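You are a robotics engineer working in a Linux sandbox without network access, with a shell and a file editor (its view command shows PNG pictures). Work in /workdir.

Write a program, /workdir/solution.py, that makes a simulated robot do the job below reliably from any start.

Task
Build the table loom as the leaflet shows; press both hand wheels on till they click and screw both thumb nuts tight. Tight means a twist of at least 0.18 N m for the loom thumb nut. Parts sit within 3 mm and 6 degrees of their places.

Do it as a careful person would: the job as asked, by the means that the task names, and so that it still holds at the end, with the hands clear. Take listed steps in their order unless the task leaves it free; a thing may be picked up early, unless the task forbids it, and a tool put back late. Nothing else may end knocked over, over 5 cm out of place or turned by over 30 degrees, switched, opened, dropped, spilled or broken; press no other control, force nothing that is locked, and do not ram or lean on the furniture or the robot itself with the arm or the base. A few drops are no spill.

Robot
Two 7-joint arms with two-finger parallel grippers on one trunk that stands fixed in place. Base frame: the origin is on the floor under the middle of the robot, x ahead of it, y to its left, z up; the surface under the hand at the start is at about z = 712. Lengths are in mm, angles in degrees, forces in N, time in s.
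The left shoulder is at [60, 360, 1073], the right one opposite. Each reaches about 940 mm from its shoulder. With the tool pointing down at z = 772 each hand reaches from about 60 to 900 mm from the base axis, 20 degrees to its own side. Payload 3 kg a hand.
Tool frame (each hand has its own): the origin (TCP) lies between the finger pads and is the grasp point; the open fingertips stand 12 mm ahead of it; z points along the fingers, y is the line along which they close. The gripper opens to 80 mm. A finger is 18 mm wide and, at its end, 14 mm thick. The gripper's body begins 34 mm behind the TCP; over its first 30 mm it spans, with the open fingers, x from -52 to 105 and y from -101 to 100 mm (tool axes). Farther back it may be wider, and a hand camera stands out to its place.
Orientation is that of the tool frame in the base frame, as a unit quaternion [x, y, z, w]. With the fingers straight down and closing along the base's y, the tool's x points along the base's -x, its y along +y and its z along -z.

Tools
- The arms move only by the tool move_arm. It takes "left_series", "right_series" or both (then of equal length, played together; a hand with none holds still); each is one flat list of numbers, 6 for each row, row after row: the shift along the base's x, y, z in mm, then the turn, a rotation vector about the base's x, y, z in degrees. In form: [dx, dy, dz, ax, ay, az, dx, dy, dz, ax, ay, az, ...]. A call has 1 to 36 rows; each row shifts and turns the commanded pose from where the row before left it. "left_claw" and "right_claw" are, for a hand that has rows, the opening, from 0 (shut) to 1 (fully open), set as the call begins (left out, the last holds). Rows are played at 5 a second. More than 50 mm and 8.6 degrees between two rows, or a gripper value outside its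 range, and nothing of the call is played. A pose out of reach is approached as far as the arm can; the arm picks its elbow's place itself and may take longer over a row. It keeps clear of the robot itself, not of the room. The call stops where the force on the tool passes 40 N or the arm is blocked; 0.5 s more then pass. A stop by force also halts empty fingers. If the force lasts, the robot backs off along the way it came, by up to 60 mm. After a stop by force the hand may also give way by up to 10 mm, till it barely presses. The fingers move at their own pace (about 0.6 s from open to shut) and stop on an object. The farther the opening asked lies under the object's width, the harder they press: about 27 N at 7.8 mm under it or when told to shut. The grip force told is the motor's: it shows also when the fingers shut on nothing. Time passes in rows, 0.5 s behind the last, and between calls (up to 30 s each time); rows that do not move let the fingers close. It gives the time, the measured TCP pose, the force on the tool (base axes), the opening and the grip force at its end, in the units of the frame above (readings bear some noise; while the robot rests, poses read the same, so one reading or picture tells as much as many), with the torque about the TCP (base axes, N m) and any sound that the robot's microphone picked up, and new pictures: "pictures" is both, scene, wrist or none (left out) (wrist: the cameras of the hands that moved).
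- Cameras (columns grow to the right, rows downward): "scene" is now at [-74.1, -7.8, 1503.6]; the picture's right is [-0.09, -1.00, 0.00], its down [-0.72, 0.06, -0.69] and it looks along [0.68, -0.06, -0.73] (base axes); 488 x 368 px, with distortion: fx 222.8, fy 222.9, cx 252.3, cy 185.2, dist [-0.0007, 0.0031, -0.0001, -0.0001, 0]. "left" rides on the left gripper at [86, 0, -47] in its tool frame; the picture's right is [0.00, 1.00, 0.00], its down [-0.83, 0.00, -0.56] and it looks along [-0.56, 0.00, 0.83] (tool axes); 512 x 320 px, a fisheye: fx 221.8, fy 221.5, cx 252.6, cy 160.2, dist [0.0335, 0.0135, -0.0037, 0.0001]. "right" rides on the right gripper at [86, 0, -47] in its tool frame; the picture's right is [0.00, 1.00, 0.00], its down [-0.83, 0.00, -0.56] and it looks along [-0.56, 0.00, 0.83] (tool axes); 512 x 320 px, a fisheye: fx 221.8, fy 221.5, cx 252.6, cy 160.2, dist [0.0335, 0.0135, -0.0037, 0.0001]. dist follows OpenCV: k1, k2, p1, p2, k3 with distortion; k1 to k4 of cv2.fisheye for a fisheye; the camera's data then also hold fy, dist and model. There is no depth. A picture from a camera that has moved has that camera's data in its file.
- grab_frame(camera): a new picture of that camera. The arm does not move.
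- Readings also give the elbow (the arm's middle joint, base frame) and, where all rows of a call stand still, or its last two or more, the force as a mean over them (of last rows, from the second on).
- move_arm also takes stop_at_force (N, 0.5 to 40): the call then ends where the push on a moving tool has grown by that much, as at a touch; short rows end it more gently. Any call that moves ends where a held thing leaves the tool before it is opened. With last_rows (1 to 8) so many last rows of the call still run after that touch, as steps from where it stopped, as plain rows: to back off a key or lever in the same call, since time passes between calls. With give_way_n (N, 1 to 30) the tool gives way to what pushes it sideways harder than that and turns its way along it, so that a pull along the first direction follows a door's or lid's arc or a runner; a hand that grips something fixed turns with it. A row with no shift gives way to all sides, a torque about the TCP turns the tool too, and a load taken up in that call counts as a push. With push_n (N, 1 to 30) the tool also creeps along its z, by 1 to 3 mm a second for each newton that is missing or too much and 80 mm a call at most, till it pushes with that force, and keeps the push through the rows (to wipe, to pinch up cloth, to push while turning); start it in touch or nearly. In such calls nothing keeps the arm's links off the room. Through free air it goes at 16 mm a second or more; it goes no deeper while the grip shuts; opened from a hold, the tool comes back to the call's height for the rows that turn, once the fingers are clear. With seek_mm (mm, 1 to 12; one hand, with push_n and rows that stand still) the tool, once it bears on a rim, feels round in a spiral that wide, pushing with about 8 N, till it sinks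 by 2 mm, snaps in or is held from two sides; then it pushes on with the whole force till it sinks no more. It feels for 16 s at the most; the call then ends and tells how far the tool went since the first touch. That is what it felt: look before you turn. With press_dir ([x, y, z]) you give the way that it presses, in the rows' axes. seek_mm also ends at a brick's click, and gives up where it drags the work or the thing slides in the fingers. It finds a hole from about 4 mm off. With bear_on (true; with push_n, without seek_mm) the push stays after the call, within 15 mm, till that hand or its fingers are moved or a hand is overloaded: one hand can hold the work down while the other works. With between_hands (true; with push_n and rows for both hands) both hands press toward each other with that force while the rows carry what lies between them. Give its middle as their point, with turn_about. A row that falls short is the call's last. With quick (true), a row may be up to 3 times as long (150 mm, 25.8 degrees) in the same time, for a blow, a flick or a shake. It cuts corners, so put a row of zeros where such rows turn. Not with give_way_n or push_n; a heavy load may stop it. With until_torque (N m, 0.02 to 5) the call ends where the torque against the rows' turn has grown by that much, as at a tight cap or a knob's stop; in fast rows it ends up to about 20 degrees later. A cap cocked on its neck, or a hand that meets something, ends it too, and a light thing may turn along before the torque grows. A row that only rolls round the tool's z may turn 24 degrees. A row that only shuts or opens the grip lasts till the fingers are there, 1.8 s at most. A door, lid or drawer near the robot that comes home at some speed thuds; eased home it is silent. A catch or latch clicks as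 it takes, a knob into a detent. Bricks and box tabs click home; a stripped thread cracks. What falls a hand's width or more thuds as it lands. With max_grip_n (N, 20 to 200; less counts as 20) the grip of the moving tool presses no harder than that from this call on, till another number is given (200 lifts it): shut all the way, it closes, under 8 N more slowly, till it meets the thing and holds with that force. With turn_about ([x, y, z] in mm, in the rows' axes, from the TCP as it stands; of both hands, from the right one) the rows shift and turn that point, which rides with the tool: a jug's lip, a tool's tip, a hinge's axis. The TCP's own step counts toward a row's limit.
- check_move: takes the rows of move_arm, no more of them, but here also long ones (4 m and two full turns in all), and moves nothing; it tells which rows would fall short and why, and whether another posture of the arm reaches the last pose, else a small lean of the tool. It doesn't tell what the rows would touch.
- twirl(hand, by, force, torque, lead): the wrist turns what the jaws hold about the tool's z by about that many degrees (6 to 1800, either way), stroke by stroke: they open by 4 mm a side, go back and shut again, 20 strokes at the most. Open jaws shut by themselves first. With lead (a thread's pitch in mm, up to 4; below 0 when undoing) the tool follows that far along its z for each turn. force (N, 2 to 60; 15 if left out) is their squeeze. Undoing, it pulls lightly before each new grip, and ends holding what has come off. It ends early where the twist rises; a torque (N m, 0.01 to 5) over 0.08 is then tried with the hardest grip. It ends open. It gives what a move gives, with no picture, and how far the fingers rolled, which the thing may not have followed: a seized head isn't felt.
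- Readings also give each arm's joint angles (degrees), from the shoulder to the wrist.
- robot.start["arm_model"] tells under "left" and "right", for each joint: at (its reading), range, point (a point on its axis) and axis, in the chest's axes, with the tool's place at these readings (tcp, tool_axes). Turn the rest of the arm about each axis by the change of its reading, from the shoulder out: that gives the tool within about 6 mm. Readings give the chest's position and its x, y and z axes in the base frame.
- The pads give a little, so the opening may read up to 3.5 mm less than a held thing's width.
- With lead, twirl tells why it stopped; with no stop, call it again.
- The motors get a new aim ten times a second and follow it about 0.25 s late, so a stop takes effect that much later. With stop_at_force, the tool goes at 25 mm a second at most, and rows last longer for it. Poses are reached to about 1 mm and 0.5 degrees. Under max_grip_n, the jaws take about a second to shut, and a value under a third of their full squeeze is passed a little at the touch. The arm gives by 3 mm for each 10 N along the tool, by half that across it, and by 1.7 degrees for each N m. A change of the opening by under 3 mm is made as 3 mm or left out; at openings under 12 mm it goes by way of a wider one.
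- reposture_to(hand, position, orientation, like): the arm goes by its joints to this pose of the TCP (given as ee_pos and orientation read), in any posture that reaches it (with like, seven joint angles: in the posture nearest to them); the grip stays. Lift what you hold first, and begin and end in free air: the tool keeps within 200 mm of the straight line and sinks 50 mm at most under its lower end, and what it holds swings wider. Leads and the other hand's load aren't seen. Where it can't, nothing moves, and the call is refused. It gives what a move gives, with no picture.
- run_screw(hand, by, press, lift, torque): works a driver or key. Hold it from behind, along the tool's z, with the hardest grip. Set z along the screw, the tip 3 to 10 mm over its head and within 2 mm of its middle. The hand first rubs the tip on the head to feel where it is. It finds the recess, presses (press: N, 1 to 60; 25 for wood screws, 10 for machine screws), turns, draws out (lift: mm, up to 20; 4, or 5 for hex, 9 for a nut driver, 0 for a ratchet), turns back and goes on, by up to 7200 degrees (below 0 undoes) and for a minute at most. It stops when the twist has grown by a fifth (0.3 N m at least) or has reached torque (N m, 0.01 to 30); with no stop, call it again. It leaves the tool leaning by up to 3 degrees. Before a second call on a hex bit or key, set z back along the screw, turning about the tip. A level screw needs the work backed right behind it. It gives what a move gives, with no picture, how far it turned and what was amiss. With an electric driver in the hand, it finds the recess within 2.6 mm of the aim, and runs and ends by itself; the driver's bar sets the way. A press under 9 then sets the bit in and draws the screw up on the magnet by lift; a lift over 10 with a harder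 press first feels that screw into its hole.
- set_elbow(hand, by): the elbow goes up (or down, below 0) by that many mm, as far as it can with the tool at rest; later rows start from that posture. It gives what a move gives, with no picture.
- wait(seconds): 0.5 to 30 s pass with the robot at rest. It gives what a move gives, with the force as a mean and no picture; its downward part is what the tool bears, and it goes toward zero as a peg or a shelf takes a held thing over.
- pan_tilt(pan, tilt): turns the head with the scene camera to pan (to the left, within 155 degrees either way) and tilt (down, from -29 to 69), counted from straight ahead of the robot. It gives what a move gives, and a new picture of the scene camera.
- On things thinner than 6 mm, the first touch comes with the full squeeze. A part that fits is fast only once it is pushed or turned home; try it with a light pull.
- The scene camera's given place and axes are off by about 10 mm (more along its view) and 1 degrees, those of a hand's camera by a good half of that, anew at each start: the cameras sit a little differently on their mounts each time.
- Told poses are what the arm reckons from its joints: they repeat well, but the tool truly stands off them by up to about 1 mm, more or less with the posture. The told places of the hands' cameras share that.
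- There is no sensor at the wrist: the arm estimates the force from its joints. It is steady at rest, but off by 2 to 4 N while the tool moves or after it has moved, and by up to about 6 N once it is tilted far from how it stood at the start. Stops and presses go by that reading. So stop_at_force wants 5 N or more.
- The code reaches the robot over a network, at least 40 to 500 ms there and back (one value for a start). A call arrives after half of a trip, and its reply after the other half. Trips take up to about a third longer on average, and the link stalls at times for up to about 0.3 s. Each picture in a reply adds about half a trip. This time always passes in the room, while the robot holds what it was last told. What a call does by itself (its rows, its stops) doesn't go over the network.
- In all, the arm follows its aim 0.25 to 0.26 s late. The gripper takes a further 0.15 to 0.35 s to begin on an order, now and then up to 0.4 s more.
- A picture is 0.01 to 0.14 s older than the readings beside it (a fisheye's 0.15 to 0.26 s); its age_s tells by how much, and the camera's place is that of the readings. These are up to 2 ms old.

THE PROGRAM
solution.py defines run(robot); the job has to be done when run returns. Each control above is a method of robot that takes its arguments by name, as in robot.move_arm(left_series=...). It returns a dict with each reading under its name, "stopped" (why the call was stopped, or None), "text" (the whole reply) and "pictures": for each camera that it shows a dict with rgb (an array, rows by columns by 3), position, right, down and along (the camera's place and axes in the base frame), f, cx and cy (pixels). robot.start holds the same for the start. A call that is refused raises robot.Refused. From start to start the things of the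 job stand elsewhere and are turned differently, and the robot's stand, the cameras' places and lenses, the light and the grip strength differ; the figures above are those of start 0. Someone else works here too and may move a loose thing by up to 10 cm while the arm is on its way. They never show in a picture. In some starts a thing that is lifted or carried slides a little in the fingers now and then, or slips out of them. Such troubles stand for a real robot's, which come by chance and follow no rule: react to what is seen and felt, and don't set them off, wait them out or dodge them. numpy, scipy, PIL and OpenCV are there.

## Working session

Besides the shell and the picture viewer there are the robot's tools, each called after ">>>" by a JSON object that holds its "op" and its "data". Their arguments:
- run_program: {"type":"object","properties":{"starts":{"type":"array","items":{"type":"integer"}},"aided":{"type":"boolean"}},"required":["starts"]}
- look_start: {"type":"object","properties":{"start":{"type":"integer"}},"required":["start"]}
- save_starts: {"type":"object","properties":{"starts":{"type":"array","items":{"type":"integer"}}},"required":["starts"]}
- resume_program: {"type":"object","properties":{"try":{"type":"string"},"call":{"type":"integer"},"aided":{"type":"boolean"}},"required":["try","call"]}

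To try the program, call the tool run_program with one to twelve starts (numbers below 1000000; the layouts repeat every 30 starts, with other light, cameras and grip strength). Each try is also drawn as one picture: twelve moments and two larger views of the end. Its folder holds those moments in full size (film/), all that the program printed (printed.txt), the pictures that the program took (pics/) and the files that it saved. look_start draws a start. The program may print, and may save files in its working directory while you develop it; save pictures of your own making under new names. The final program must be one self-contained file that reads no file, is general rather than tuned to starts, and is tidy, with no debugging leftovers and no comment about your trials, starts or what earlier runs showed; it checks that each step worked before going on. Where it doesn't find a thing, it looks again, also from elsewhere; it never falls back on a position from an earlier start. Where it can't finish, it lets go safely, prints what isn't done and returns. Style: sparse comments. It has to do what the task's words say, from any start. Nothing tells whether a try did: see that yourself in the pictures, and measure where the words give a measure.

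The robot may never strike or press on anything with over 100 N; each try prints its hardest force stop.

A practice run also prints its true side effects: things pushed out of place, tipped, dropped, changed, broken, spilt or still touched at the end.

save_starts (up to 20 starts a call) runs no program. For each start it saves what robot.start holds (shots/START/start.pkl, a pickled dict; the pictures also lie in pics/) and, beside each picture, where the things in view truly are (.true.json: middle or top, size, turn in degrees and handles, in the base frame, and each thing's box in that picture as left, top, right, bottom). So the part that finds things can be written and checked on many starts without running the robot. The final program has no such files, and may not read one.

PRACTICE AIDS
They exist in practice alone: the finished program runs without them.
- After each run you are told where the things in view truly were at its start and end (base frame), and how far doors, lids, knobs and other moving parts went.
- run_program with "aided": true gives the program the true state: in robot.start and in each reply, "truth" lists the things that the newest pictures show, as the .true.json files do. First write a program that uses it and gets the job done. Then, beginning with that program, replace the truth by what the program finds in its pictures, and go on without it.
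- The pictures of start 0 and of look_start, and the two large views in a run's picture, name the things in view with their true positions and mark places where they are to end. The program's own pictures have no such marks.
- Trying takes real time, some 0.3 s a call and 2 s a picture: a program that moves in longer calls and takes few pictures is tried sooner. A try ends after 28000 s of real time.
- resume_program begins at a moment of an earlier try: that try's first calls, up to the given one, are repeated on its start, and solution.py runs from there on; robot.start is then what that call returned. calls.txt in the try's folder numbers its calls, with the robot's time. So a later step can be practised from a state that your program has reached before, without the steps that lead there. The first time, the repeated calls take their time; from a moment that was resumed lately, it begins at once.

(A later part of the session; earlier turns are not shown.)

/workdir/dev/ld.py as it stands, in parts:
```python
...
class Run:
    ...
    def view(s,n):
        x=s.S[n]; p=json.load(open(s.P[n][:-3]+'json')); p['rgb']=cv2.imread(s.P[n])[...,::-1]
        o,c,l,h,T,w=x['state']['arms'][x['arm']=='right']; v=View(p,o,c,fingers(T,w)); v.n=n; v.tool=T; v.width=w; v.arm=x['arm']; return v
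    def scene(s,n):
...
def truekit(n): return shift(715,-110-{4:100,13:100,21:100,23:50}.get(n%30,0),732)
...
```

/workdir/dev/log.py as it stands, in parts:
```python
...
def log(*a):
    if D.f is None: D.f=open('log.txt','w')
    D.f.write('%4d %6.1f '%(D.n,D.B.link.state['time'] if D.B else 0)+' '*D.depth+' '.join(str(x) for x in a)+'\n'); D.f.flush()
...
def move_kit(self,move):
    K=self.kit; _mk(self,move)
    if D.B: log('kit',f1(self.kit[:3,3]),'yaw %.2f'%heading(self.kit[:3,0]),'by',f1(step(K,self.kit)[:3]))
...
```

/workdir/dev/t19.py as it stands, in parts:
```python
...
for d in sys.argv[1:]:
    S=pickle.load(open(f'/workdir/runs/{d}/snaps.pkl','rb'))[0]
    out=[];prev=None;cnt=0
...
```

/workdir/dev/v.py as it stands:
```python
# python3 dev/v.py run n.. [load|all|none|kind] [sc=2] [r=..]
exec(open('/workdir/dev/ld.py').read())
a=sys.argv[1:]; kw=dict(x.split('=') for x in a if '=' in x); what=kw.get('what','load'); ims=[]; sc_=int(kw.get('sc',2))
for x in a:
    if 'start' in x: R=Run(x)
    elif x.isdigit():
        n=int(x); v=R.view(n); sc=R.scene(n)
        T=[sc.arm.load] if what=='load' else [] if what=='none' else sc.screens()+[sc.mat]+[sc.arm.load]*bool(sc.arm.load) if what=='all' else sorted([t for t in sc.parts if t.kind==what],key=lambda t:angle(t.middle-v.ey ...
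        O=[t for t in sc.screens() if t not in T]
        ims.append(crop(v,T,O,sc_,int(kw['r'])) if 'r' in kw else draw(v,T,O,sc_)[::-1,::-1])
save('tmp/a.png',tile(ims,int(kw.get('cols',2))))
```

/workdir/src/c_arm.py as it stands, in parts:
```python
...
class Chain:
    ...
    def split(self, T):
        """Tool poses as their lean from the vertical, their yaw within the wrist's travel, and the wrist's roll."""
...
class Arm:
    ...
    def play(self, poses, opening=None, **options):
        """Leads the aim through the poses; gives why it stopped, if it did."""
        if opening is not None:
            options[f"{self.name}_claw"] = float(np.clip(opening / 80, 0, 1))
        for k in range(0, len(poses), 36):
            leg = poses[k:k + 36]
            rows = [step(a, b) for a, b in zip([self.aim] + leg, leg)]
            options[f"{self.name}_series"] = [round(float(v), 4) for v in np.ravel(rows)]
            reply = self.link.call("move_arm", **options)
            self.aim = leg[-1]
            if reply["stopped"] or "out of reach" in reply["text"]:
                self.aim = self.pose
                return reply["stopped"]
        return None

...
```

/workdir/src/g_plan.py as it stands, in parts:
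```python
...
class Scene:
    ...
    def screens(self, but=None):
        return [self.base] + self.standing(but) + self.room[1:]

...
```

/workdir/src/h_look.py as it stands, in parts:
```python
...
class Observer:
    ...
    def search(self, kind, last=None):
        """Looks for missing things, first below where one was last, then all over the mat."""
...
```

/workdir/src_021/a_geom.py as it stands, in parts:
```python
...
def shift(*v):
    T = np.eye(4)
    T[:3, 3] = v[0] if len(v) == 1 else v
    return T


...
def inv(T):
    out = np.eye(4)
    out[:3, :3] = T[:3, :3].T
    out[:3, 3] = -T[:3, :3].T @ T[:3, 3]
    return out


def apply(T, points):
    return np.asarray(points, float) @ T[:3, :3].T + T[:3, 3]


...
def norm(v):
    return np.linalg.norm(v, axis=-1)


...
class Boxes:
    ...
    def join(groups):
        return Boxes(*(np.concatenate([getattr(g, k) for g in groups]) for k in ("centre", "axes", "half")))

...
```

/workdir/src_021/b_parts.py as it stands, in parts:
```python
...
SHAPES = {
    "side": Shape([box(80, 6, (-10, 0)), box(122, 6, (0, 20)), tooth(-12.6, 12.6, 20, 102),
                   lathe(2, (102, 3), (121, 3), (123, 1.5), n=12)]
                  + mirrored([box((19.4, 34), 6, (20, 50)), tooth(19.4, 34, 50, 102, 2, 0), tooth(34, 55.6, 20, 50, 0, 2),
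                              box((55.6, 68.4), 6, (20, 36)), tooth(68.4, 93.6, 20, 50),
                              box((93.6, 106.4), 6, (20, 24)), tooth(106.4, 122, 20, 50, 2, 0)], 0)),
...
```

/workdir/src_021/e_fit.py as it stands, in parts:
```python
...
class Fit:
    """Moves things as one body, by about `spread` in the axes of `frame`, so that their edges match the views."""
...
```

```bash
cd /workdir; W=135 K=zzz ./L 024_start62 84 112 | grep -v wound; W=135 ./L 024_start62 139 160| grep -v wound; echo; W=135 K=zzz ./L 024_start71 74 100| grep -v wound
```

```text
85 kit [712.9 -111.2 732.9] yaw -0.17 by [-1.3 -0.4 0]
85 track side (v85) mark 1.60 [0.1 0.6 0.1 0 0.2 0.1] TRUE err[-2.5 -0.7 2.3] yaw 179.9/0 tilt 0.5/0
87 . l [662.9 234.0 825.1] F [1.1 1.2 2.5] w 28.2 
89 . l [662.3 234.1 849.9] F [3.2 -0.7 0.1] w 11.9 
89 put left [-60.0 0 0] [0 0 17.0]
93 kit [713.5 -110.4 733.1] yaw -0.07 by [0.6 0.8 0.2]
93 gauge side v93 marks 1.02 1.13 1.13 [-2.2 -0.7 0.2 0.4 -1.5 0.2]   TRUE err[-0.7 1.5 8.8] yaw 89.5/90 tilt 1.5/0
95 kit [714.0 -110.9 732.7] yaw -0.08 by [0.5 -0.5 -0.5]
95 gauge side v95 marks 1.01 1.06 1.10 [-0.1 0 0.2 0 -0.2 -0.1]   TRUE err[-1.1 1.0 8.8] yaw 90.1/90 tilt 0.4/1
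97 . l [654.3 -110.7 838.6] F [2.9 1.9 1.7] w 11.6 touch
98 kit [713.9 -110.7 732.8] yaw -0.00 by [-0.1 0.2 0.1]
98 gauge side v98 marks 0.94 0.94 0.94 [-0.1 -0.7 -0.5 0.4 0.5 -0.2]   TRUE err[-1.0 1.5 8.7] yaw 90.0/90 tilt 0.7/1
99 . l [654.9 -110.1 837.6] F [3.4 2.1 0.5] w 11.6 touch
99 jiggle left
101 . l [654.7 -110.5 836.0] F [2.9 2.0 2.6] w 11.6 touch
102 kit [713.7 -111.1 732.8] yaw 0.20 by [-0.2 -0.5 0.1]
102 gauge side v102 marks 0.88 0.92 0.89 [0.1 0.1 0 -0.3 -0.1 0.2]   TRUE err[-0.6 1.5 8.1] yaw 90.1/90 tilt 0.1/0
103 . l [654.5 -110.5 836.0] F [2.3 2.6 3.2] w 11.6 touch
103 lower -> False miss[0.3 0.2 7.9 0 -0.1 0.2] !!
104 . l [653.8 -111.4 845.0] F [1.9 0.3 0.4] w 11.6 
106 kit [713.7 -111.6 732.7] yaw 0.29 by [0 -0.5 -0.1]
106 gauge side v106 marks 0.92 0.92 0.93 [0.7 -0.3 0 0.4 0.5 -0.2]   TRUE err[-0.7 1.2 8.5] yaw 90.3/90 tilt 0.2/1
108 . l [654.0 -110.9 845.0] F [1.4 -0.3 0.2] w 11.6 touch
109 kit [714.0 -111.9 732.6] yaw 0.27 by [0.3 -0.3 -0.1]
109 gauge side v109 marks 0.97 0.97 0.97 [0 0.6 0.3 -0.3 0 0.1]   TRUE err[-0.7 1.5 7.8] yaw 90.2/90 tilt 0.6/1
110 . l [655.0 -110.9 845.0] F [0.6 0.9 1.1] w 11.6 touch
110 lower -> False miss[1.9 -0.1 16.5 -0.4 -0.3 -0.1] !!
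111 . l [654.0 -111.3 845.4] F [1.4 1.4 1.9] w 11.6 
139 . l [653.9 -109.2 844.5] F [2.6 0.6 -0.6] w 11.6 
139 !! TROUBLE the side does not go in
139 set_down left [-50.3 346.0 -2.4]
139 put left [-50.3 346.0 -2.4] [0 0 25.0] exact=False
143 gauge side v143 marks 1.36 1.53 1.60 [-1.2 0.6 1.1 -0.1 -2.3 0]   TRUE err[-2.7 -0.1 13.3] yaw 179.7/0 tilt 2.1/2
145 gauge side v145 marks 1.26 1.48 1.52 [0.2 0 8.6 0 0.9 0.1] MOVED SLID TRUE err[-2.3 -0.5 5.0] yaw 179.7/0 tilt 1.0/0
147 gauge side v147 marks 1.70 1.71 1.73 [-2.5 0 0.4 0.2 -2.0 0] MOVED SLID TRUE err[-1.1 -0.4 3.7] yaw 179.8/0 tilt 2.0/1
149 gauge side v149 marks 1.70 1.73 1.75 [0.2 0.1 0.2 -0.1 0 -0.1] MOVED SLID TRUE err[-1.7 -0.4 4.5] yaw 179.8/0 tilt 0.6/2
150 . l [665.3 235.2 839.2] F [1.6 -1.0 1.2] w 11.6 touch
151 . l [664.8 235.0 838.8] F [1.4 1.2 1.0] w 11.6 touch
151 lower -> True miss[-0.5 -0.6 3.2 0 -0.2 0.1]
153 ===== near side
153 straighten
153 carry side[-50.1 346.4 54.1] (near side)
153 inspect side[-50.1 346.4 54.1]
156 track side (v156) mark 1.57 [0.1 -1.1 -0.8 0.1 -0.6 -0.2] TRUE err[-1.0 -1.2 2.1] yaw 179.4/179 tilt 0.5/0
158 track side (v156,v158) mark 1.32 [0.2 2.0 -1.5 0.4 -0.2 -0.1] TRUE err[-1.0 -1.2 1.5] yaw 179.5/179 tilt 0.1/0
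158 inspect -> side[-50.0 348.4 52.6] up[0 0 1.0]TRUE err[-1.0 -1.2 1.5] yaw 179.5/179 tilt 0.1/0
158 plan -> l c1.4 w12 o28 pick(l0 y0 m42) put(l0 y-90 m20) hold[0 0 95.0] near side
158 grasp side[-50.0 348.4 52.6] move
160 track side (v160) mark 1.41 [0.2 -3.3 0 -0.1 0 -0.1] TRUE err[-1.0 -0.5 1.0] yaw 179.3/179 tilt 0.2/0

75 kit [715.0 -110.3 733.0] yaw -0.08 by [-1.9 1.5 -0.4]
75 track side (v75) mark 1.29 [1.9 0.1 -0.1 0.1 0 -0.2] TRUE err[0.2 -0.2 2.5] yaw 179.8/0 tilt 0.2/0
77 . l [665.3 234.9 825.7] F [-0.2 -0.6 -1.0] w 27.5 
79 . l [664.9 234.9 850.3] F [-0.1 -0.7 -1.7] w 11.6 
79 put left [-60.0 0 0] [0 0 17.0]
83 kit [715.6 -111.3 732.8] yaw 0.10 by [0.6 -1.0 -0.2]
83 gauge side v83 marks 0.83 0.83 0.82 [0.9 0.3 0.4 0.1 0.2 0.1]   TRUE err[0.2 0 1.7] yaw 89.9/90 tilt 0.6/0
85 kit [716.1 -111.7 732.6] yaw 0.20 by [0.5 -0.4 -0.2]
85 gauge side v85 marks 0.93 0.94 0.94 [0 0.5 0.2 -0.1 -0.1 -0.1]   TRUE err[1.2 0.1 2.2] yaw 90.0/90 tilt 0.5/0
87 . l [655.9 -112.3 839.6] F [2.6 1.0 -0.5] w 11.6 touch
88 kit [715.8 -111.7 732.9] yaw 0.20 by [-0.3 -0.1 0.3]
88 gauge side v88 marks 0.94 0.84 0.88 [-0.2 -0.5 -0.4 0.2 0.2 0]   TRUE err[0.6 0.1 2.0] yaw 90.2/90 tilt 0.3/0
89 . l [656.3 -112.6 839.8] F [0.5 2.1 -0.2] w 11.6 touch
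89 jiggle left
91 . l [656.2 -112.5 839.1] F [0.2 1.3 0] w 11.6 touch
92 kit [716.1 -112.2 732.8] yaw 0.24 by [0.3 -0.5 -0.1]
92 gauge side v92 marks 0.90 0.82 0.82 [0.1 -0.4 0.1 0.2 -0.1 0]   TRUE err[0.7 0.3 1.4] yaw 90.2/90 tilt 0.6/1
93 . l [656.3 -112.3 839.0] F [0.4 1.9 0.7] w 11.6 touch
93 lower -> False miss[0.3 0.6 10.4 0.1 0.4 -0.3] !!
94 . l [655.7 -112.6 845.4] F [1.5 -1.7 -1.4] w 11.6 
96 kit [716.3 -112.0 732.4] yaw 0.31 by [0.2 0.2 -0.4]
96 gauge side v96 marks 0.94 0.84 0.88 [0.7 0.7 0.1 -0.2 0.2 -0.1]   TRUE err[0.6 0.1 1.8] yaw 90.5/90 tilt 0.5/0
98 . l [656.1 -113.1 839.4] F [0.2 1.6 -0.8] w 11.6 touch
99 kit [716.0 -112.2 732.5] yaw 0.26 by [-0.3 -0.2 0.1]
99 gauge side v99 marks 0.91 0.84 0.84 [-0.5 -0.4 0.1 0.1 -0.2 0]   TRUE err[0.9 0.3 1.5] yaw 90.2/90 tilt 0.4/1
100 . l [656.2 -113.1 839.4] F [1.1 0.5 -1.3] w 11.6 touch
100 jiggle left
```

```bash
cd /workdir; export OMP_NUM_THREADS=1 OPENBLAS_NUM_THREADS=1; python3 dev/v.py 024_start71 88 what=all sc=2; W=135 K=zzz ./L 024_start71 104 215 "wound\|gauge\|^ *[0-9]* *[0-9.]* *\. " | cut -c1-110 | head -60
```

```text
104 lower -> False miss[0.5 -1.5 10.1 -0.7 0 0.1] !!
107 kit [716.0 -112.3 732.6] yaw 0.22 by [-0.1 -0.1 0]
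110 kit [716.7 -113.2 732.0] yaw 0.14 by [0.7 -0.9 -0.6]
111 jiggle left
114 kit [716.1 -112.0 732.4] yaw 0.21 by [-0.6 1.1 0.4]
115 lower -> False miss[1.3 -0.5 9.1 -0.8 -0.4 -0.2] !!
118 kit [716.1 -112.3 732.5] yaw 0.30 by [-0.1 -0.2 0.1]
121 kit [715.9 -112.1 732.7] yaw 0.27 by [-0.1 0.2 0.1]
122 jiggle left
124 lower -> False miss[0.7 0 10.9 0.1 -0.2 0.2] !!
127 kit [716.1 -112.3 732.4] yaw 0.30 by [0.2 -0.3 -0.3]
130 kit [716.1 -112.2 732.5] yaw 0.26 by [-0.1 0.1 0.1]
131 jiggle left
134 kit [715.9 -112.4 732.6] yaw 0.27 by [-0.2 -0.2 0.1]
135 lower -> False miss[0.7 -0.5 9.2 -0.5 -0.1 0.1] !!
138 kit [715.7 -112.1 732.5] yaw 0.30 by [-0.1 0.3 -0.1]
141 kit [715.9 -112.2 732.7] yaw 0.28 by [0.2 -0.1 0.2]
142 jiggle left
145 kit [716.1 -112.3 732.7] yaw 0.30 by [0.1 -0.1 0]
146 lower -> False miss[0.6 0.6 7.2 -0.1 0.1 -0.1] !!
147 !! TROUBLE the side does not go in
147 set_down left [-49.1 347.2 -4.1]
147 put left [-49.1 347.2 -4.1] [0 0 25.0] exact=False
151 kit [715.4 -110.3 732.8] yaw 0.06 by [-0.6 2.0 0.1]
153 kit [714.7 -110.2 732.9] yaw -0.06 by [-0.7 0.1 0]
155 kit [715.5 -110.2 733.0] yaw 0.02 by [0.8 -0.1 0.2]
156 lower -> False miss[-1.4 0.1 8.7 0.4 0.8 -0.1] !!
159 kit [714.7 -110.1 732.8] yaw -0.08 by [-0.9 0.1 -0.2]
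162 kit [715.3 -110.2 732.8] yaw -0.02 by [0.6 -0.1 0]
164 kit [715.3 -110.4 732.9] yaw 0.01 by [0 -0.2 0.1]
165 lower -> True miss[1.5 -1.0 -0.6 -0.3 -0.7 0.1]
167 ===== near side
167 straighten
167 carry side[-48.9 347.6 52.4] (near side)
167 plan -> l c1.3 w12 o28 pick(l0 y0 m42) put(l0 y-89 m20) hold[0 0 95.0] near side
167 grasp side[-48.9 347.6 52.4] move
171 kit [714.9 -110.3 732.7] yaw -0.01 by [-0.4 0.1 -0.2]
171 track side (v171) mark 1.24 [-0.1 -1.8 -0.1 0.1 0 0.4] TRUE err[-0.2 0.3 2.4] yaw 179.9/0 tilt 0.1/0
175 put left [-60.0 0 0] [0 0 17.0]
179 kit [715.7 -111.4 733.2] yaw 0.26 by [0.8 -1.1 0.4]
181 kit [715.9 -111.9 733.0] yaw 0.29 by [0.2 -0.5 -0.2]
184 kit [716.1 -112.3 732.9] yaw 0.34 by [0.1 -0.4 -0.2]
185 jiggle left
187 lower -> False miss[0.7 -0.5 8.5 -0.8 -0.1 -0.1] !!
190 kit [716.2 -112.7 732.8] yaw 0.47 by [0.1 -0.4 -0.1]
193 kit [716.1 -112.7 732.9] yaw 0.45 by [-0.1 0 0.1]
194 jiggle left
196 lower -> False miss[0.5 0.1 10.2 -0.2 0.1 0.2] !!
198 kit [716.4 -113.0 732.6] yaw 0.57 by [0.3 -0.2 -0.3]
201 kit [716.9 -114.1 732.0] yaw 0.50 by [0.5 -1.1 -0.7]
202 jiggle left
204 lower -> False miss[1.7 0 10.1 -0.3 -0.1 0.2] !!
207 kit [716.4 -113.5 732.2] yaw 0.53 by [-0.5 0.6 0.2]
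210 kit [716.3 -113.2 732.4] yaw 0.50 by [-0.1 0.3 0.2]
211 jiggle left
213 lower -> False miss[0.3 -0.3 11.4 -0.3 0.1 0] !!
```

View /workdir/tmp/a.png

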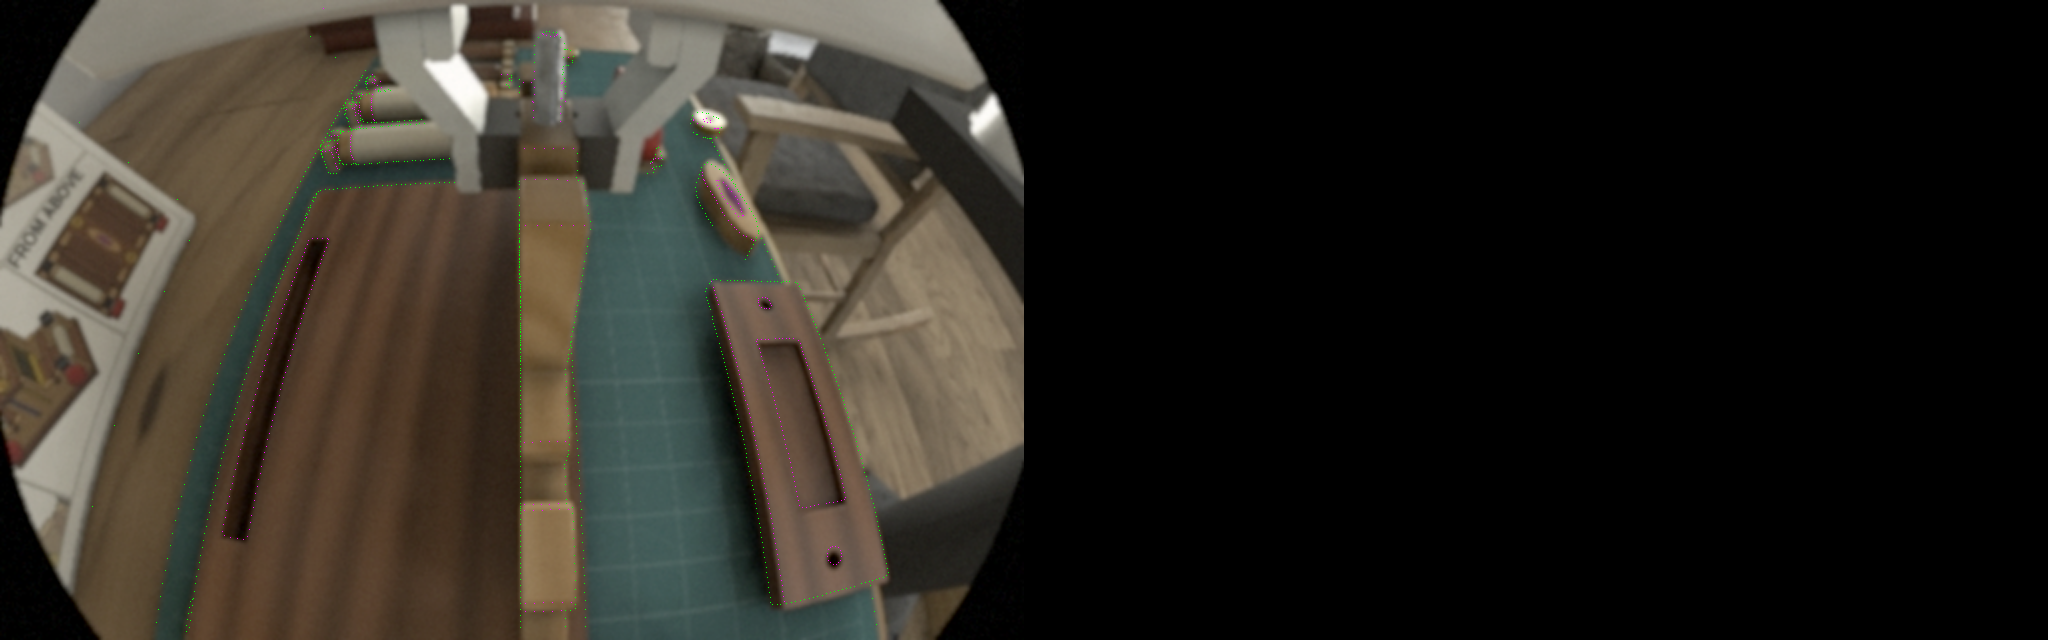

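```bash
cd /workdir; export OMP_NUM_THREADS=1 OPENBLAS_NUM_THREADS=1; cat > dev/t21.py <<'EOF'
exec(open('/workdir/dev/ld.py').read())
rows=[]
for d in sorted(glob.glob('runs/02[0134]_start*')):
    R=Run(d[5:]); N=sorted(R.S); K0=R.S[N[16]]['state']['kit']; TK=truekit(R.start)
    hit=[n for n in N if (lambda st,a:st['arms'][a][2] is not None and st['parts'][st['arms'][a][2]][0]=='side')(R.S[n]['state'],R.S[n]['arm']=='right')]
    if len(hit)<2: continue
    n=hit[1]; sc=R.scene(n); v=R.view(n); th=sc.arm.load
    t=min([t for t in R.S[n]['truth'] if 'side' in t['name']],key=lambda t:norm(t['centre']-th.middle))
    e=th.middle-t['centre']; out=[apply(K0,(-60,0,0))-apply(TK,(-60,0,0))]
    for mode in (0,1):
        sc=R.scene(n)
        for it in range(3):
            near=apply(sc.kit,(-60,0,0)); fixed=[sc.base]+([sc.mat]+sc.holders)*mode
            others=[t for t in sc.screens() if t not in fixed]+[th]
            sc.move_kit(Fit([v],fixed,others,shift(near),(1.5,1.5,.7,0,0,.3)).move)
        out.append(apply(sc.kit,(-60,0,0))-apply(TK,(-60,0,0)))
    print(d[5:],v.arm[0],'side',e.round(1),'survey',out[0].round(1),'loom',out[1].round(1),'all',out[2].round(1)); rows.append([o-e for o in out])
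rows=np.array(rows); print(np.sqrt((rows**2).mean(0)))
EOF
python3 dev/t21.py
```

```text
020_start0 l side [-0.5 -1.3  0.4] survey [-0.9 -0.2  1.6] loom [ 0.4 -1.2  0.7] all [ 0.4 -1.5  0.6]
020_start1 l side [0.2 0.5 0.3] survey [-0.6 -0.   1. ] loom [-0.3 -1.2 -0.2] all [-0.3 -1.7 -0.2]
020_start10 l side [-1.   0.9  0.8] survey [0.4 0.5 0.7] loom [-0.2  0.6  0.3] all [-0.1  0.3  0.2]
020_start12 l side [1.1 0.2 1.6] survey [ 0.2 -0.8  0.9] loom [ 1.8 -0.6  0.9] all [ 1.8 -0.9  0.9]
020_start14 l side [-0.8 -0.9  0.2] survey [-0.6 -0.5  0.2] loom [-0.6 -0.7  0.4] all [-0.7 -0.9  0.4]
020_start17 l side [ 0.5 -0.  -0.4] survey [ 0.1 -0.6  1.7] loom [0.6 0.4 0. ] all [0.6 0.2 0. ]
020_start3 l side [-1.1 -0.7  1.1] survey [-0.5 -0.3  2.1] loom [-1.1 -2.9  1. ] all [-1.1 -3.1  1. ]
020_start4 r side [-0.7  0.6  1.2] survey [-0.5  0.1  1.6] loom [-0.5 -0.1  1.3] all [-0.5  0.1  1.2]
021_start31 l side [0.8 0.1 0.3] survey [ 0.8 -0.1  1.7] loom [ 0.6  0.6 -0.1] all [ 0.7  0.1 -0.3]
021_start32 l side [0.2 1.2 0.2] survey [0.3 0.5 0.9] loom [ 0.5  0.3 -0.3] all [ 0.4  0.3 -0.1]
021_start33 l side [ 0.  -0.3  0.4] survey [0.3 0.1 1.2] loom [ 0.8 -1.   0.4] all [ 0.9 -1.5  0.1]
021_start39 l side [-0.2  0.9  1.1] survey [-0.2  0.   0. ] loom [-1.   1.4  1.5] all [-0.7  0.8  1.1]
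021_start40 l side [-0.5  0.9 -1.5] survey [0.6 0.  1.9] loom [ 0.8 -0.9 -0.5] all [ 0.4 -0.7 -0.7]
021_start41 l side [-1.4  0.7  0.8] survey [-0.4  0.6  0.9] loom [-0.6  0.7  1. ] all [-0.6  0.5  1. ]
021_start46 l side [ 0.5 -0.2  1. ] survey [0.6 0.7 1.9] loom [ 0.3 -0.8  0.6] all [ 0.2 -0.7  0.6]
023_start31 l side [ 0.1  0.2 -0.3] survey [ 1.1 -0.1  1.6] loom [ 0.2  1.3 -0.9] all [ 0.3  0.9 -1. ]
023_start46 l side [ 0.2 -0.1  0.6] survey [0.7 0.6 1.9] loom [ 0.1 -0.2  1.2] all [ 0.1 -0.4  1.2]
023_start60 l side [-0.1  1.   0.9] survey [-0.3  0.6  0.9] loom [-0.6  1.5  0.3] all [-0.5  1.2  0.2]
024_start62 l side [-1.   0.8  9. ] survey [-0.1 -0.7  0.5] loom [-0.9 -1.1  0.5] all [-1.  -1.1  0.5]
024_start64 r side [-1.3  0.6  1.4] survey [-1.   0.4  1. ] loom [-1.2 -0.4  0.8] all [-1.2 -0.   0.7]
024_start65 l side [-0.5 -1.1  0.3] survey [ 0.4 -0.5  1.1] loom [-0.3 -0.7  0.3] all [-0.3 -1.   0.4]
024_start66 l side [0.2 0.7 0.4] survey [0.4 0.4 1.4] loom [-0.1 -0.   0.1] all [-0.2 -0.2  0.1]
024_start67 l side [-0.8 -1.2  2.3] survey [-0.9 -0.3  1. ] loom [-1.3 -1.6  1.4] all [-1.3 -1.9  1.3]
024_start68 l side [ 0.7  0.3 -0.1] survey [ 0.4 -0.6  1.3] loom [ 0.7 -0.1  0.3] all [ 0.7 -0.3  0.3]
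024_start69 l side [-0.6 -0.1  0.6] survey [-0.2  0.8  2.5] loom [-0.2  0.1  0.5] all [-0.2 -0.1  0.6]
024_start71 l side [ 0.8 -0.1  2.4] survey [ 1.9 -0.2  0.3] loom [ 1.2 -2.1  0.3] all [ 0.9 -2.1  0.5]
024_start73 r side [ 0.4 -0.7  1.4] survey [ 0.1 -0.8  0.7] loom [-0.1 -1.3  0.7] all [-0.  -1.   0.6]
024_start74 l side [0.4 0.6 0.4] survey [0.6 0.6 2. ] loom [0.8 1.  1.1] all [0.8 1.  1.2]
024_start75 l side [0.6 1.4 1.2] survey [ 0.7 -0.2  1.7] loom [1.2 0.2 0.9] all [ 1.3 -0.1  0.9]
024_start90 l side [-0.3 -0.8  1.1] survey [-0.7  0.1  1. ] loom [-0.  -1.1  0.5] all [-0.  -1.4  0.5]
[[0.6  0.73 1.99]
 [0.51 0.97 1.67]
 [0.47 1.02 1.66]]
```

```bash
cd /workdir; W=150 ./L 024_start62 160 182| grep -v wound; cat > dev/t22.py <<'EOF'
import re,glob,sys,collections,numpy as np
R=collections.defaultdict(list)
for f in sorted(glob.glob('/workdir/runs/02[134]_*/log.txt')):
    for l in open(f):
        m=re.search(r'gauge (.*) v(\d+) marks (\S+) (\S+) (\S+) \[(.*?)\].*?(?:err\[(.*?)\].*)?$',l)
        if m: R[m[1].split()[-1]].append((float(m[3])/max(float(m[4]),.01),float(m[3])/max(float(m[5]),.01),f.split('/')[3][1:].replace('_start',':'),m[2],m[7]))
for k,v in R.items():
    v.sort(); print(k,len(v),' | '.join('%.2f %.2f %s v%s %s'%x for x in v[:7]))
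EOF
python3 dev/t22.py
```

```text
160 track side (v160) mark 1.41 [0.2 -3.3 0 -0.1 0 -0.1] TRUE err[-1.0 -0.5 1.0] yaw 179.3/179 tilt 0.2/0
162 . l [663.9 233.5 822.6] F [1.9 0.1 1.1] w 28.2 
164 . l [663.7 233.9 847.8] F [2.2 2.0 -0.4] w 5.1 
164 !! TROUBLE lost the side
164 ===== near side
164 search side side[-50.0 344.5 77.7]
169 home_in (v169,v167) side[-58.0 404.0 -3.0] side[-61.0 408.1 12.6] mark 1.18 TRUE err[-1.0 -1.2 1.2] yaw 179.9/0 tilt 78.9/79
169 discover -> side[-51.2 284.7 53.2] side[-61.0 408.1 12.6]
169 straighten
169 carry side[-61.0 408.1 12.6] (near side)
169 inspect side[-61.0 408.1 12.6]
171 track side (v171) mark 1.19 [0.2 0 -0.1 -0.1 -0.1 0] TRUE err[-0.9 -0.9 1.4] yaw 179.8/0 tilt 79.1/79
173 track side (v171,v173) mark 1.14 [0.2 -0.5 -0.5 -0.1 -0.1 0.1] TRUE err[-0.8 -1.3 0.9] yaw 179.8/0 tilt 79.1/79
173 inspect -> side[-60.8 407.6 12.1] up[0 1.0 0.2]TRUE err[-0.8 -1.3 0.9] yaw 179.8/0 tilt 79.1/79
173 plan -> NONE
173 slide_heddles side[-60.8 407.6 12.1]
173 !! TROUBLE no way to take the side
173 ===== near side
173 carry side[-60.8 407.6 12.1] (near side)
173 inspect side[-60.8 407.6 12.1]
175 track side (v175) mark 1.11 [-0.1 -0.1 0.4 -0.1 0.1 0] TRUE err[-1.0 -1.3 1.1] yaw 179.9/0 tilt 79.2/79
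177 track side (v175,v177) mark 1.14 [-0.1 0 0.1 0.1 0 -0.1] TRUE err[-0.9 -1.2 1.0] yaw 179.9/0 tilt 78.9/79
177 inspect -> side[-61.0 407.6 12.2] up[0 1.0 0.2]TRUE err[-0.9 -1.2 1.0] yaw 179.9/0 tilt 78.9/79
177 plan -> NONE
177 slide_heddles side[-61.0 407.6 12.2]
177 !! TROUBLE no way to take the side
177 ===== near side
177 carry side[-51.2 284.7 53.2] (near side)
177 plan -> l c0.7 w12 o28 pick(l0 y-180 m40) put(l0 y-90 m21) hold[0 0 92.0] near side
177 grasp side[-51.2 284.7 53.2] move
179 track side (v179) mark 1.37 [1.3 0.3 -0.2 0 0.3 0.2] TRUE err[-0.6 -1.0 2.2] yaw 0.1/0 tilt 0.3/0
181 . l [665.0 174.0 821.9] F [1.0 0.9 1.9] w 27.5 
key 230 0.74 0.67 24:71 v384 1.5 -0.4 -0.3 | 0.83 0.82 24:64 v172 -1.5 1.2 0.7 | 0.83 0.77 24:71 v367 1.3 -3.7 -7.8 | 0.89 0.70 24:90 v204 -4.3 -2.4 -1.6 | 0.90 0.90 21:39 v271 -0.6 1.2 0.3 | 0.93 0.91 24:90 v178 0.5 0.5 2.0 | 0.93 0.93 24:90 v180 0.3 0.8 1.7
side 192 0.85 0.83 24:62 v145 -2.3 -0.5 5.0 | 0.89 0.85 24:62 v143 -2.7 -0.1 13.3 | 0.90 0.90 24:62 v93 -0.7 1.5 8.8 | 0.95 1.05 21:32 v119 0.6 0.8 0.2 | 0.95 0.92 24:62 v95 -1.1 1.0 8.8 | 0.96 0.99 24:62 v102 -0.6 1.5 8.1 | 0.96 0.96 21:46 v90 0.1 0.6 -0.2
beam 76 0.95 0.95 24:74 v108 -1.0 0.1 2.3 | 0.96 0.97 24:68 v130 -0.7 -0.8 1.6 | 0.97 0.98 21:32 v140 -0.8 -0.2 1.9 | 0.98 0.99 21:46 v224 -0.7 -0.0 1.7 | 0.98 0.98 21:40 v176 0.2 -0.2 1.6 | 0.98 0.99 23:31 v111 -0.6 -0.5 1.4 | 0.98 0.98 24:68 v132 -0.7 -0.3 1.5
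wheel 72 0.91 0.81 21:46 v402 3.9 -0.1 0.3 | 0.94 0.95 21:39 v354 -19.3 -200.6 -0.6 | 0.95 0.81 23:46 v295 2.5 -0.8 1.9 | 0.97 0.93 21:39 v352 -20.6 -200.4 20.6 | 0.98 0.96 23:31 v242 2.4 0.2 0.6 | 0.98 0.90 23:46 v297 2.5 -0.3 1.1 | 0.98 0.96 21:31 v292 -19.1 -201.0 1.2
shuttle 82 0.88 0.86 21:33 v825 -1.5 0.2 2.5 | 0.92 0.92 24:71 v1092 1.4 0.1 -1.3 | 0.94 0.96 24:71 v1094 1.1 0.0 -0.9 | 0.94 0.95 24:75 v1134 -1.7 0.6 4.4 | 0.96 0.95 21:33 v820 0.1 0.2 1.0 | 0.96 0.96 23:31 v941 -0.2 -0.4 1.9 | 0.97 0.96 24:75 v1142 -2.0 0.7 4.8
rod 99 0.40 0.42 24:71 v551 -0.7 0.6 0.9 | 0.44 0.37 24:71 v545 -1.1 0.5 1.1 | 0.44 0.41 24:71 v557 -0.5 -0.1 1.3 | 0.46 0.38 24:71 v539 -1.3 0.8 1.8 | 0.52 0.45 24:71 v536 -0.6 0.7 2.0 | 0.56 0.38 24:71 v523 -0.3 1.2 3.5 | 0.57 0.54 24:71 v533 -0.7 0.5 2.5
heddle 63 0.96 0.96 24:69 v453 -0.7 0.6 4.0 | 0.96 0.94 23:60 v476 1.9 0.4 3.2 | 0.97 0.96 24:69 v446 -0.8 0.2 4.4 | 0.97 1.00 24:69 v460 -0.7 0.7 4.5 | 0.97 0.95 23:60 v482 0.1 -0.0 3.4 | 0.97 0.94 23:60 v489 1.8 0.0 3.0 | 0.97 0.96 23:60 v478 1.7 0.0 2.6
bar 26 0.96 1.02 24:69 v479 -0.5 0.3 3.9 | 0.98 0.99 24:71 v642 0.1 -0.4 -0.2 | 0.99 1.01 24:64 v427 -1.8 -0.4 0.7 | 0.99 1.07 24:64 v425 -0.7 0.5 1.3 | 0.99 1.00 24:75 v425 0.8 0.7 2.2 | 0.99 1.02 24:65 v448 0.1 -0.5 1.4 | 1.00 0.99 24:71 v644 1.2 -0.9 -0.7
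nut 59 0.65 0.49 24:74 v582 -0.5 -0.0 3.7 | 0.97 0.93 24:64 v707 -0.0 1.1 0.7 | 0.99 0.97 21:33 v466 153.7 366.9 164.6 | 0.99 0.97 24:68 v445 0.6 -0.3 2.5 | 0.99 0.99 21:33 v664 -0.5 0.5 1.0 | 0.99 0.98 21:33 v662 -0.4 0.6 1.1 | 0.99 0.98 24:66 v511 78.3 388.4 149.0
```

```bash
cd /workdir; for d in runs/02[0134]_*; do grep -B2 -A2 "TROUBLE lost" $d/log.txt | grep -E "\. move|search|reposture" | sed 's/^ *\([0-9]*\) *[0-9.]* */\1 /; s/move_arm //; s/F \[.*\] T [-0-9.]* //; s/; the commanded.*//; s/ ([a-z]* hand)//; s/the held thing //' | tr '\n' ' ' | sed "s|^|${d:6} |" | cut -c1-420; echo; done | grep .; W=140 ./L 024_start67 101 143 wound | head -14
```

```text
20_start12 213 search key key[-155.0 -310.0 -1.0] 279 . l [546.0 180.4 741.5] w 34.2  281 . l [545.8 180.6 766.2] w 0.0 stopped in row 5: left the tool 281 search key key[-170.4 291.0 23.9] 
20_start14 139 search key key[-122.1 396.9 -9.4] 220 . r [573.6 39.5 835.3] w 0.0 stopped in row 9: left the tool 220 search key key[-140.5 149.0 93.6] 236 search key key[-119.5 170.1 -4.6] 278 search key key[-170.0 290.0 -1.0] 503 . r [542.6 -80.4 879.6] w 41.2 heard: thud | stopped in row 5: left the tool 503 search bar bar[-172.6 29.9 143.8] 
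20_start17 576 search bar bar[-1.4 4.0 2.4] 
20_start3 189 search key key[-204.4 317.2 -1.7] 223 search key key[-115.9 -29.5 -1.0] 
21_start39 76 search key key[136.0 92.4 -10.8] 95 . r [696.8 -259.6 801.4] w 0.0 stopped in row 16: left the tool 95 search key key[-20.1 -144.1 61.5] 
21_start41 99 . r [664.6 173.6 1000.1] w 0.0 heard: thud | stopped in row 8: left the tool 100 search side side[-302.5 -431.0 232.5] 
24_start62 162 . l [663.9 233.5 822.6] w 28.2  164 . l [663.7 233.9 847.8] w 5.1  164 search side side[-50.0 344.5 77.7] 
24_start64 1068 . r [630.7 -377.5 899.7] w 0.0 heard: thud | stopped in row 14: left the tool 1068 search shuttle shuttle[-84.7 -168.5 154.0] 
24_start66 196 . r [622.3 -198.7 841.9] w 0.0 heard: thud | stopped in row 3: left the tool 196 search key key[-96.3 -88.6 99.6] 490 . r [528.8 -280.1 735.9] w 40.0  492 . r [529.2 -280.2 760.5] w 0.0 stopped in row 5: left the tool 492 search nut nut[-186.7 -170.3 17.5] 
24_start67 100 . l [665.6 232.1 850.1] w 11.6  101 search side side[-49.4 344.6 212.8] 
24_start69 768 . r [637.4 -313.7 817.2] w 0.0 stopped in row 5: left the tool 768 search nut nut[-77.9 -205.5 72.6] 
24_start71 568 search rod rod[20.6 -344.0 -4.9] 
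24_start73 130 search key key[-147.0 256.2 -0.7] 
24_start74 538 . r [514.9 -319.1 821.5] w 0.0 stopped in row 3: left the tool 538 search nut nut[-200.6 -211.2 78.1] 
24_start75 64 . r [666.5 174.2 821.1] w 27.8  66 . r [666.4 174.2 845.1] w 5.5  66 search side side[-49.8 284.5 75.4] 
24_start90 44 search key key[-75.1 205.9 -0.9] 
101 !! TROUBLE lost the side
101 ===== near side
101 search side side[-49.4 344.6 212.8]
102 . l [637.7 231.7 945.3] F [0.7 -1.0 0] w 79.7 heard: thud
105 home_in (v105,v103) side[-49.3 345.2 56.3] side[-50.3 345.0 53.0] mark 0.76 TRUE err[12.3 -2.6 2.3] yaw 0.1/0 tilt 0.2/0
105 home_in (v105,v103) side[-49.6 345.7 52.7] side[-48.6 345.0 53.2] mark 0.76 TRUE err[14.1 -2.6 2.5] yaw 0.2/0 tilt 0.1/0
105 discover -> side[-50.2 283.2 53.2]
107 home_in (v105,v103,v107) side[-49.1 344.6 56.2] side[-49.0 344.7 53.4] mark 0.81 TRUE err[13.5 -2.3 2.8] yaw 0.3/0 tilt 0.2/0
107 home_in (v105,v103,v107) side[-49.4 345.1 52.6] side[-48.7 344.7 53.4] mark 0.81 TRUE err[13.8 -2.3 2.8] yaw 0.3/0 tilt 0.3/0
107 discover -> side[-50.2 283.2 53.2]
110 home_in (v105,v107,v110) side[-49.0 344.6 56.2] side[-48.4 344.8 53.2] mark 0.57 TRUE err[14.0 -2.2 2.7] yaw 0.3/0 tilt 0.3/0
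110 home_in (v105,v107,v110) side[-49.4 345.1 52.6] side[-48.4 344.8 53.2] mark 0.57 TRUE err[14.0 -2.2 2.7] yaw 0.3/0 tilt 0.3/0
110 discover -> side[-50.2 283.2 53.2]
143 home_in (v114,v112) side[-49.0 344.6 56.2] side[-49.0 345.0 52.2] mark 0.70 TRUE err[13.4 -2.0 1.6] yaw 0.2/0 tilt 0.6/0
```

```bash
cd /workdir; export OMP_NUM_THREADS=1 OPENBLAS_NUM_THREADS=1; cat > dev/ev.py <<'EOF'
# true moves of things that are not held: ev.py RUN [from to]
exec(open('/workdir/dev/ld.py').read())
d=sys.argv[1]; a,b=map(int,sys.argv[2:4]) if len(sys.argv)>2 else (0,9999)
S=pickle.load(open(f'runs/{d}/snaps.pkl','rb'))[0]; K=truekit(int(d.split('start')[1]))[:3,3]; seen=[]
for x in S:
    st=x['state']; held=[apply(P@inv(h),SHAPES[st['parts'][l][0]].middle) for o,c,l,h,P,w in st['arms'] if l is not None]
    hk=[st['parts'][l][0] for o,c,l,h,P,w in st['arms'] if l is not None]; out=[]
    for t in x['truth']:
        c=np.array(t['centre'])
        if held and hk[0] in t['name'] and norm(c-held[0])<30: continue
        if not any(n==t['name'] and norm(c-p)<3.1 and abs(ti-t['tilt'])<4 for n,p,ti in seen):
            seen.append((t['name'],c,t['tilt']))
            if x['n']>36: out.append('%s%s t%d'%(t['name'].split()[-1],(c-K).astype(int).tolist(),t['tilt']))
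    if out and a<=x['n']<=b: print(x['n'],'; '.join(out).replace(', ',','),end=' | ')
print()
EOF
python3 dev/ev.py 024_start64 130 480; python3 dev/ev.py 024_start75 130 480;  python3 dev/ev.py 024_start71 260 640
```

```text
139 beam[-8,101,30] t90 | 156 beam[-7,-99,30] t90 | 179 key[-59,-100,51] t0 | 202 key[60,-100,51] t0 | 205 wheel[-135,-234,6] t90 | 219 key[-61,99,51] t0 | 240 key[60,100,51] t0 | 259 wheel[-82,99,30] t91 | 331 wheel[-79,-99,30] t90 | 359 rod[2,62,42] t90 | 378 rod[2,-62,42] t90 | 397 heddle[2,15,59] t0 | 414 heddle[2,-16,59] t0 | 432 bar[2,0,107] t0 | 
137 beam[-8,-100,30] t90 | 159 key[-59,100,51] t0 | 181 key[-59,-100,51] t0 | 204 key[60,-99,51] t0 | 226 key[-153,-85,-1] t0 | 241 key[60,100,51] t0 | 259 wheel[-81,100,29] t90 | 330 beam[-4,-100,30] t90 | 358 rod[2,62,42] t90 | 377 rod[3,-62,42] t90 | 395 heddle[2,16,59] t0 | 414 heddle[2,-16,59] t0 | 432 bar[2,0,107] t0 | 
276 beam[-8,99,30] t90 | 293 beam[-8,-101,30] t90 | 320 key[-59,-102,51] t0 | 341 key[-170,288,-1] t0 | 355 key[-60,99,51] t0 | 374 key[62,-101,51] t0 | 391 key[60,100,51] t0 | 410 wheel[-83,99,30] t91 | 438 beam[-5,100,30] t90; wheel[-79,99,30] t90 | 477 beam[-5,-100,30] t90 | 490 key[63,99,51] t0 | 504 rod[1,61,42] t90 | 523 key[-63,-100,51] t0; key[57,-101,51] t0; bar[-175,32,-1] t0; shuttle[-185,-112,-6] t0; nut[-205,-214,-8] t0 | 525 side[-66,0,56] t0; side[55,-2,56] t0; rod[-6,61,42] t90; heddle[22,224,25] t0; beam[-14,-101,30] t90; heddle[21,169,25] t0; key[57,98,51] t0; key[-64,100,51] t0; key[-67,-100,51] t0; key[52,-102,51] t0; bar[-178,33,-1] t0; shuttle[-190,-111,-6] t0; nut[-211,-212,-8] t0 | 527 side[51,-3,56] t0; beam[-13,99,30] t90; beam[-18,-101,30] t90; key[-71,-100,51] t0; key[48,-102,51] t0; bar[-181,34,-1] t0; shuttle[-194,-109,-6] t0; wheel[-87,101,30] t90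; nut[-216,-211,-8] t0 | 530 side[-72,1,56] t0; rod[-11,60,42] t90; beam[-22,-101,30] t90; key[52,96,51] t0; key[-68,100,51] t0; key[-75,-99,51] t0; key[45,-103,51] t0; bar[-184,36,-1] t0; shuttle[-198,-108,-6] t0; nut[-220,-209,-8] t0 | 566 rod[-2,-347,-6] t90 | 594 rod[-14,-63,42] t90 | 612 heddle[-11,14,59] t0 | 631 heddle[-11,-17,59] t0 | 
```

```bash
cd /workdir; export OMP_NUM_THREADS=1 OPENBLAS_NUM_THREADS=1; python3 dev/ev.py 024_start64 480 2000; python3 dev/ev.py 024_start75 480 2000;  python3 dev/ev.py 024_start71 640 2000; for s in 64 75 71; do grep -E "===== .*(nut|shuttle|bar)" runs/024_start$s/log.txt | awk '{printf "%s %s %s; ",$1,$4,$5}'; echo; done; W=160 ./L 024_start71 504 531 wound
```

```text
683 key[61,-96,56] t22 | 712 nut[-58,0,124] t0 | 1055 key[-58,100,51] t0; nut[-59,0,118] t0 | 1070 shuttle[-92,-182,-6] t0 | 1118 shuttle[3,0,115] t0 | 
867 nut[-58,-1,124] t0 | 1119 key[-58,103,56] t22; nut[-58,0,118] t0 | 1159 wheel[-78,100,30] t90 | 1246 shuttle[-167,7,-1] t14 | 1272 shuttle[3,0,115] t0 | 
649 bar[-11,-2,107] t0 | 672 nut[48,-4,124] t0 | 926 nut[48,-3,118] t0 | 1076 beam[-16,100,30] t90; key[22,70,13] t180; key[-107,58,-1] t90; wheel[-90,102,30] t90 | 1099 shuttle[-13,-1,115] t0 | 
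414 bar cpu; 432 far nut; 455 far nut; 683 near nut; 712 near nut; 1055 shuttle cpu; 1068 shuttle cpu; 
414 bar cpu; 432 far nut; 454 far nut; 847 near nut; 867 near nut; 1119 shuttle cpu; 1244 shuttle cpu; 
631 bar cpu; 649 far nut; 672 far nut; 926 near nut; 946 near nut; 1076 shuttle cpu; 
504 track rod (v504) mark 0.84 [-1.0 0.2 -0.2 0 0.2 -0.2] TRUE err[0.9 -0.1 -0.9] yaw 179.9/90 tilt 0.3/90
504 track rod (v504) mark 0.86 [-1.5 0.2 0.5 0 0.7 -0.2] TRUE err[0.4 -0.1 -0.1] yaw 179.8/90 tilt 0.7/90
504 shows_seated -> True
504 ===== right rod
504 carry rod[20.9 -345.1 -6.8] (right rod)
504 plan -> NONE
504 slide_heddles rod[20.9 -345.1 -6.8]
504 !! TROUBLE no way to take the rod
504 ===== right rod
504 carry rod[20.9 -345.1 -6.8] (right rod)
504 inspect rod[20.9 -345.1 -6.8]
508 track rod (v508) mark 1.85 [-0.5 0.9 0 0.1 0.2 -0.2] TRUE err[1.3 0.4 -1.5] yaw 179.8/90 tilt 0.3/90
510 track rod (v508,v510) mark 1.48 [-0.2 -0.7 1.9 -0.1 -2.4 0] TRUE err[1.3 0.4 0.3] yaw 0/90 tilt 2.6/90
510 inspect -> rod[20.7 -345.8 -4.9] up[0 0 1.0]TRUE err[1.3 0.4 0.3] yaw 0/90 tilt 2.6/90
510 plan -> r c4.0 w15 o39 pick(l5 y-20 m32) put(l4 y0 m32) hold[0 0.8 9.0] right rod
510 grasp rod[20.7 -345.8 -4.9] move
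513 track rod (v513) mark 1.80 [-0.1 1.7 0 0 0.5 0.6] TRUE err[1.6 0 1.1] yaw 0.6/90 tilt 2.1/90
515 . r [736.6 -454.3 736.4] F [0.3 0.3 -1.7] w 38.8 
517 . r [734.3 -460.6 761.3] F [-3.7 -11.9 0.3] w 17.1 
517 set_down right [20.6 -344.0 -4.9]
517 put right [20.6 -344.0 -4.9] [0 0 25.0] exact=False
520 gauge rod v520 marks 0.17 0.16 0.23 [0 0 0 0 0 0] MOVED SLID TRUE err[-0.6 0.8 5.6] yaw 0.3/51 tilt 2.1/126
521 !! misses right [3.0 -1.4 4.0 -0.2 -0.3 0] [-18.8 49.6 12.9 92.7 -24.8 39.1 26.8]
523 gauge rod v523 marks 0.10 0.18 0.26 [0 0 0 0 0 0] MOVED SLID TRUE err[-0.3 1.2 3.5] yaw 0.6/59 tilt 2.2/110
525 gauge rod v525 marks 0.11 0.17 0.28 [0 0 0 0 0 0] MOVED SLID TRUE err[-0.2 0.2 3.6] yaw 0.1/59 tilt 1.9/110
527 gauge rod v527 marks 0.13 0.18 0.26 [0 0 0 0 0 0] MOVED SLID TRUE err[-0.2 1.0 3.7] yaw 179.8/58 tilt 2.2/110
529 . r [717.7 -456.6 744.5] F [0.8 -1.9 0.8] w 14.4 touch
530 gauge rod v530 marks 0.16 0.22 0.32 [0 0 0 0 0 0] MOVED SLID TRUE err[-1.0 0.1 2.5] yaw 179.2/65 tilt 2.1/98
530 lower -> False miss[1.0 -1.7 8.7 0.1 0 0.1] !!
531 . r [717.8 -456.4 761.1] F [-1.0 -1.2 -1.2] w 14.4 
```

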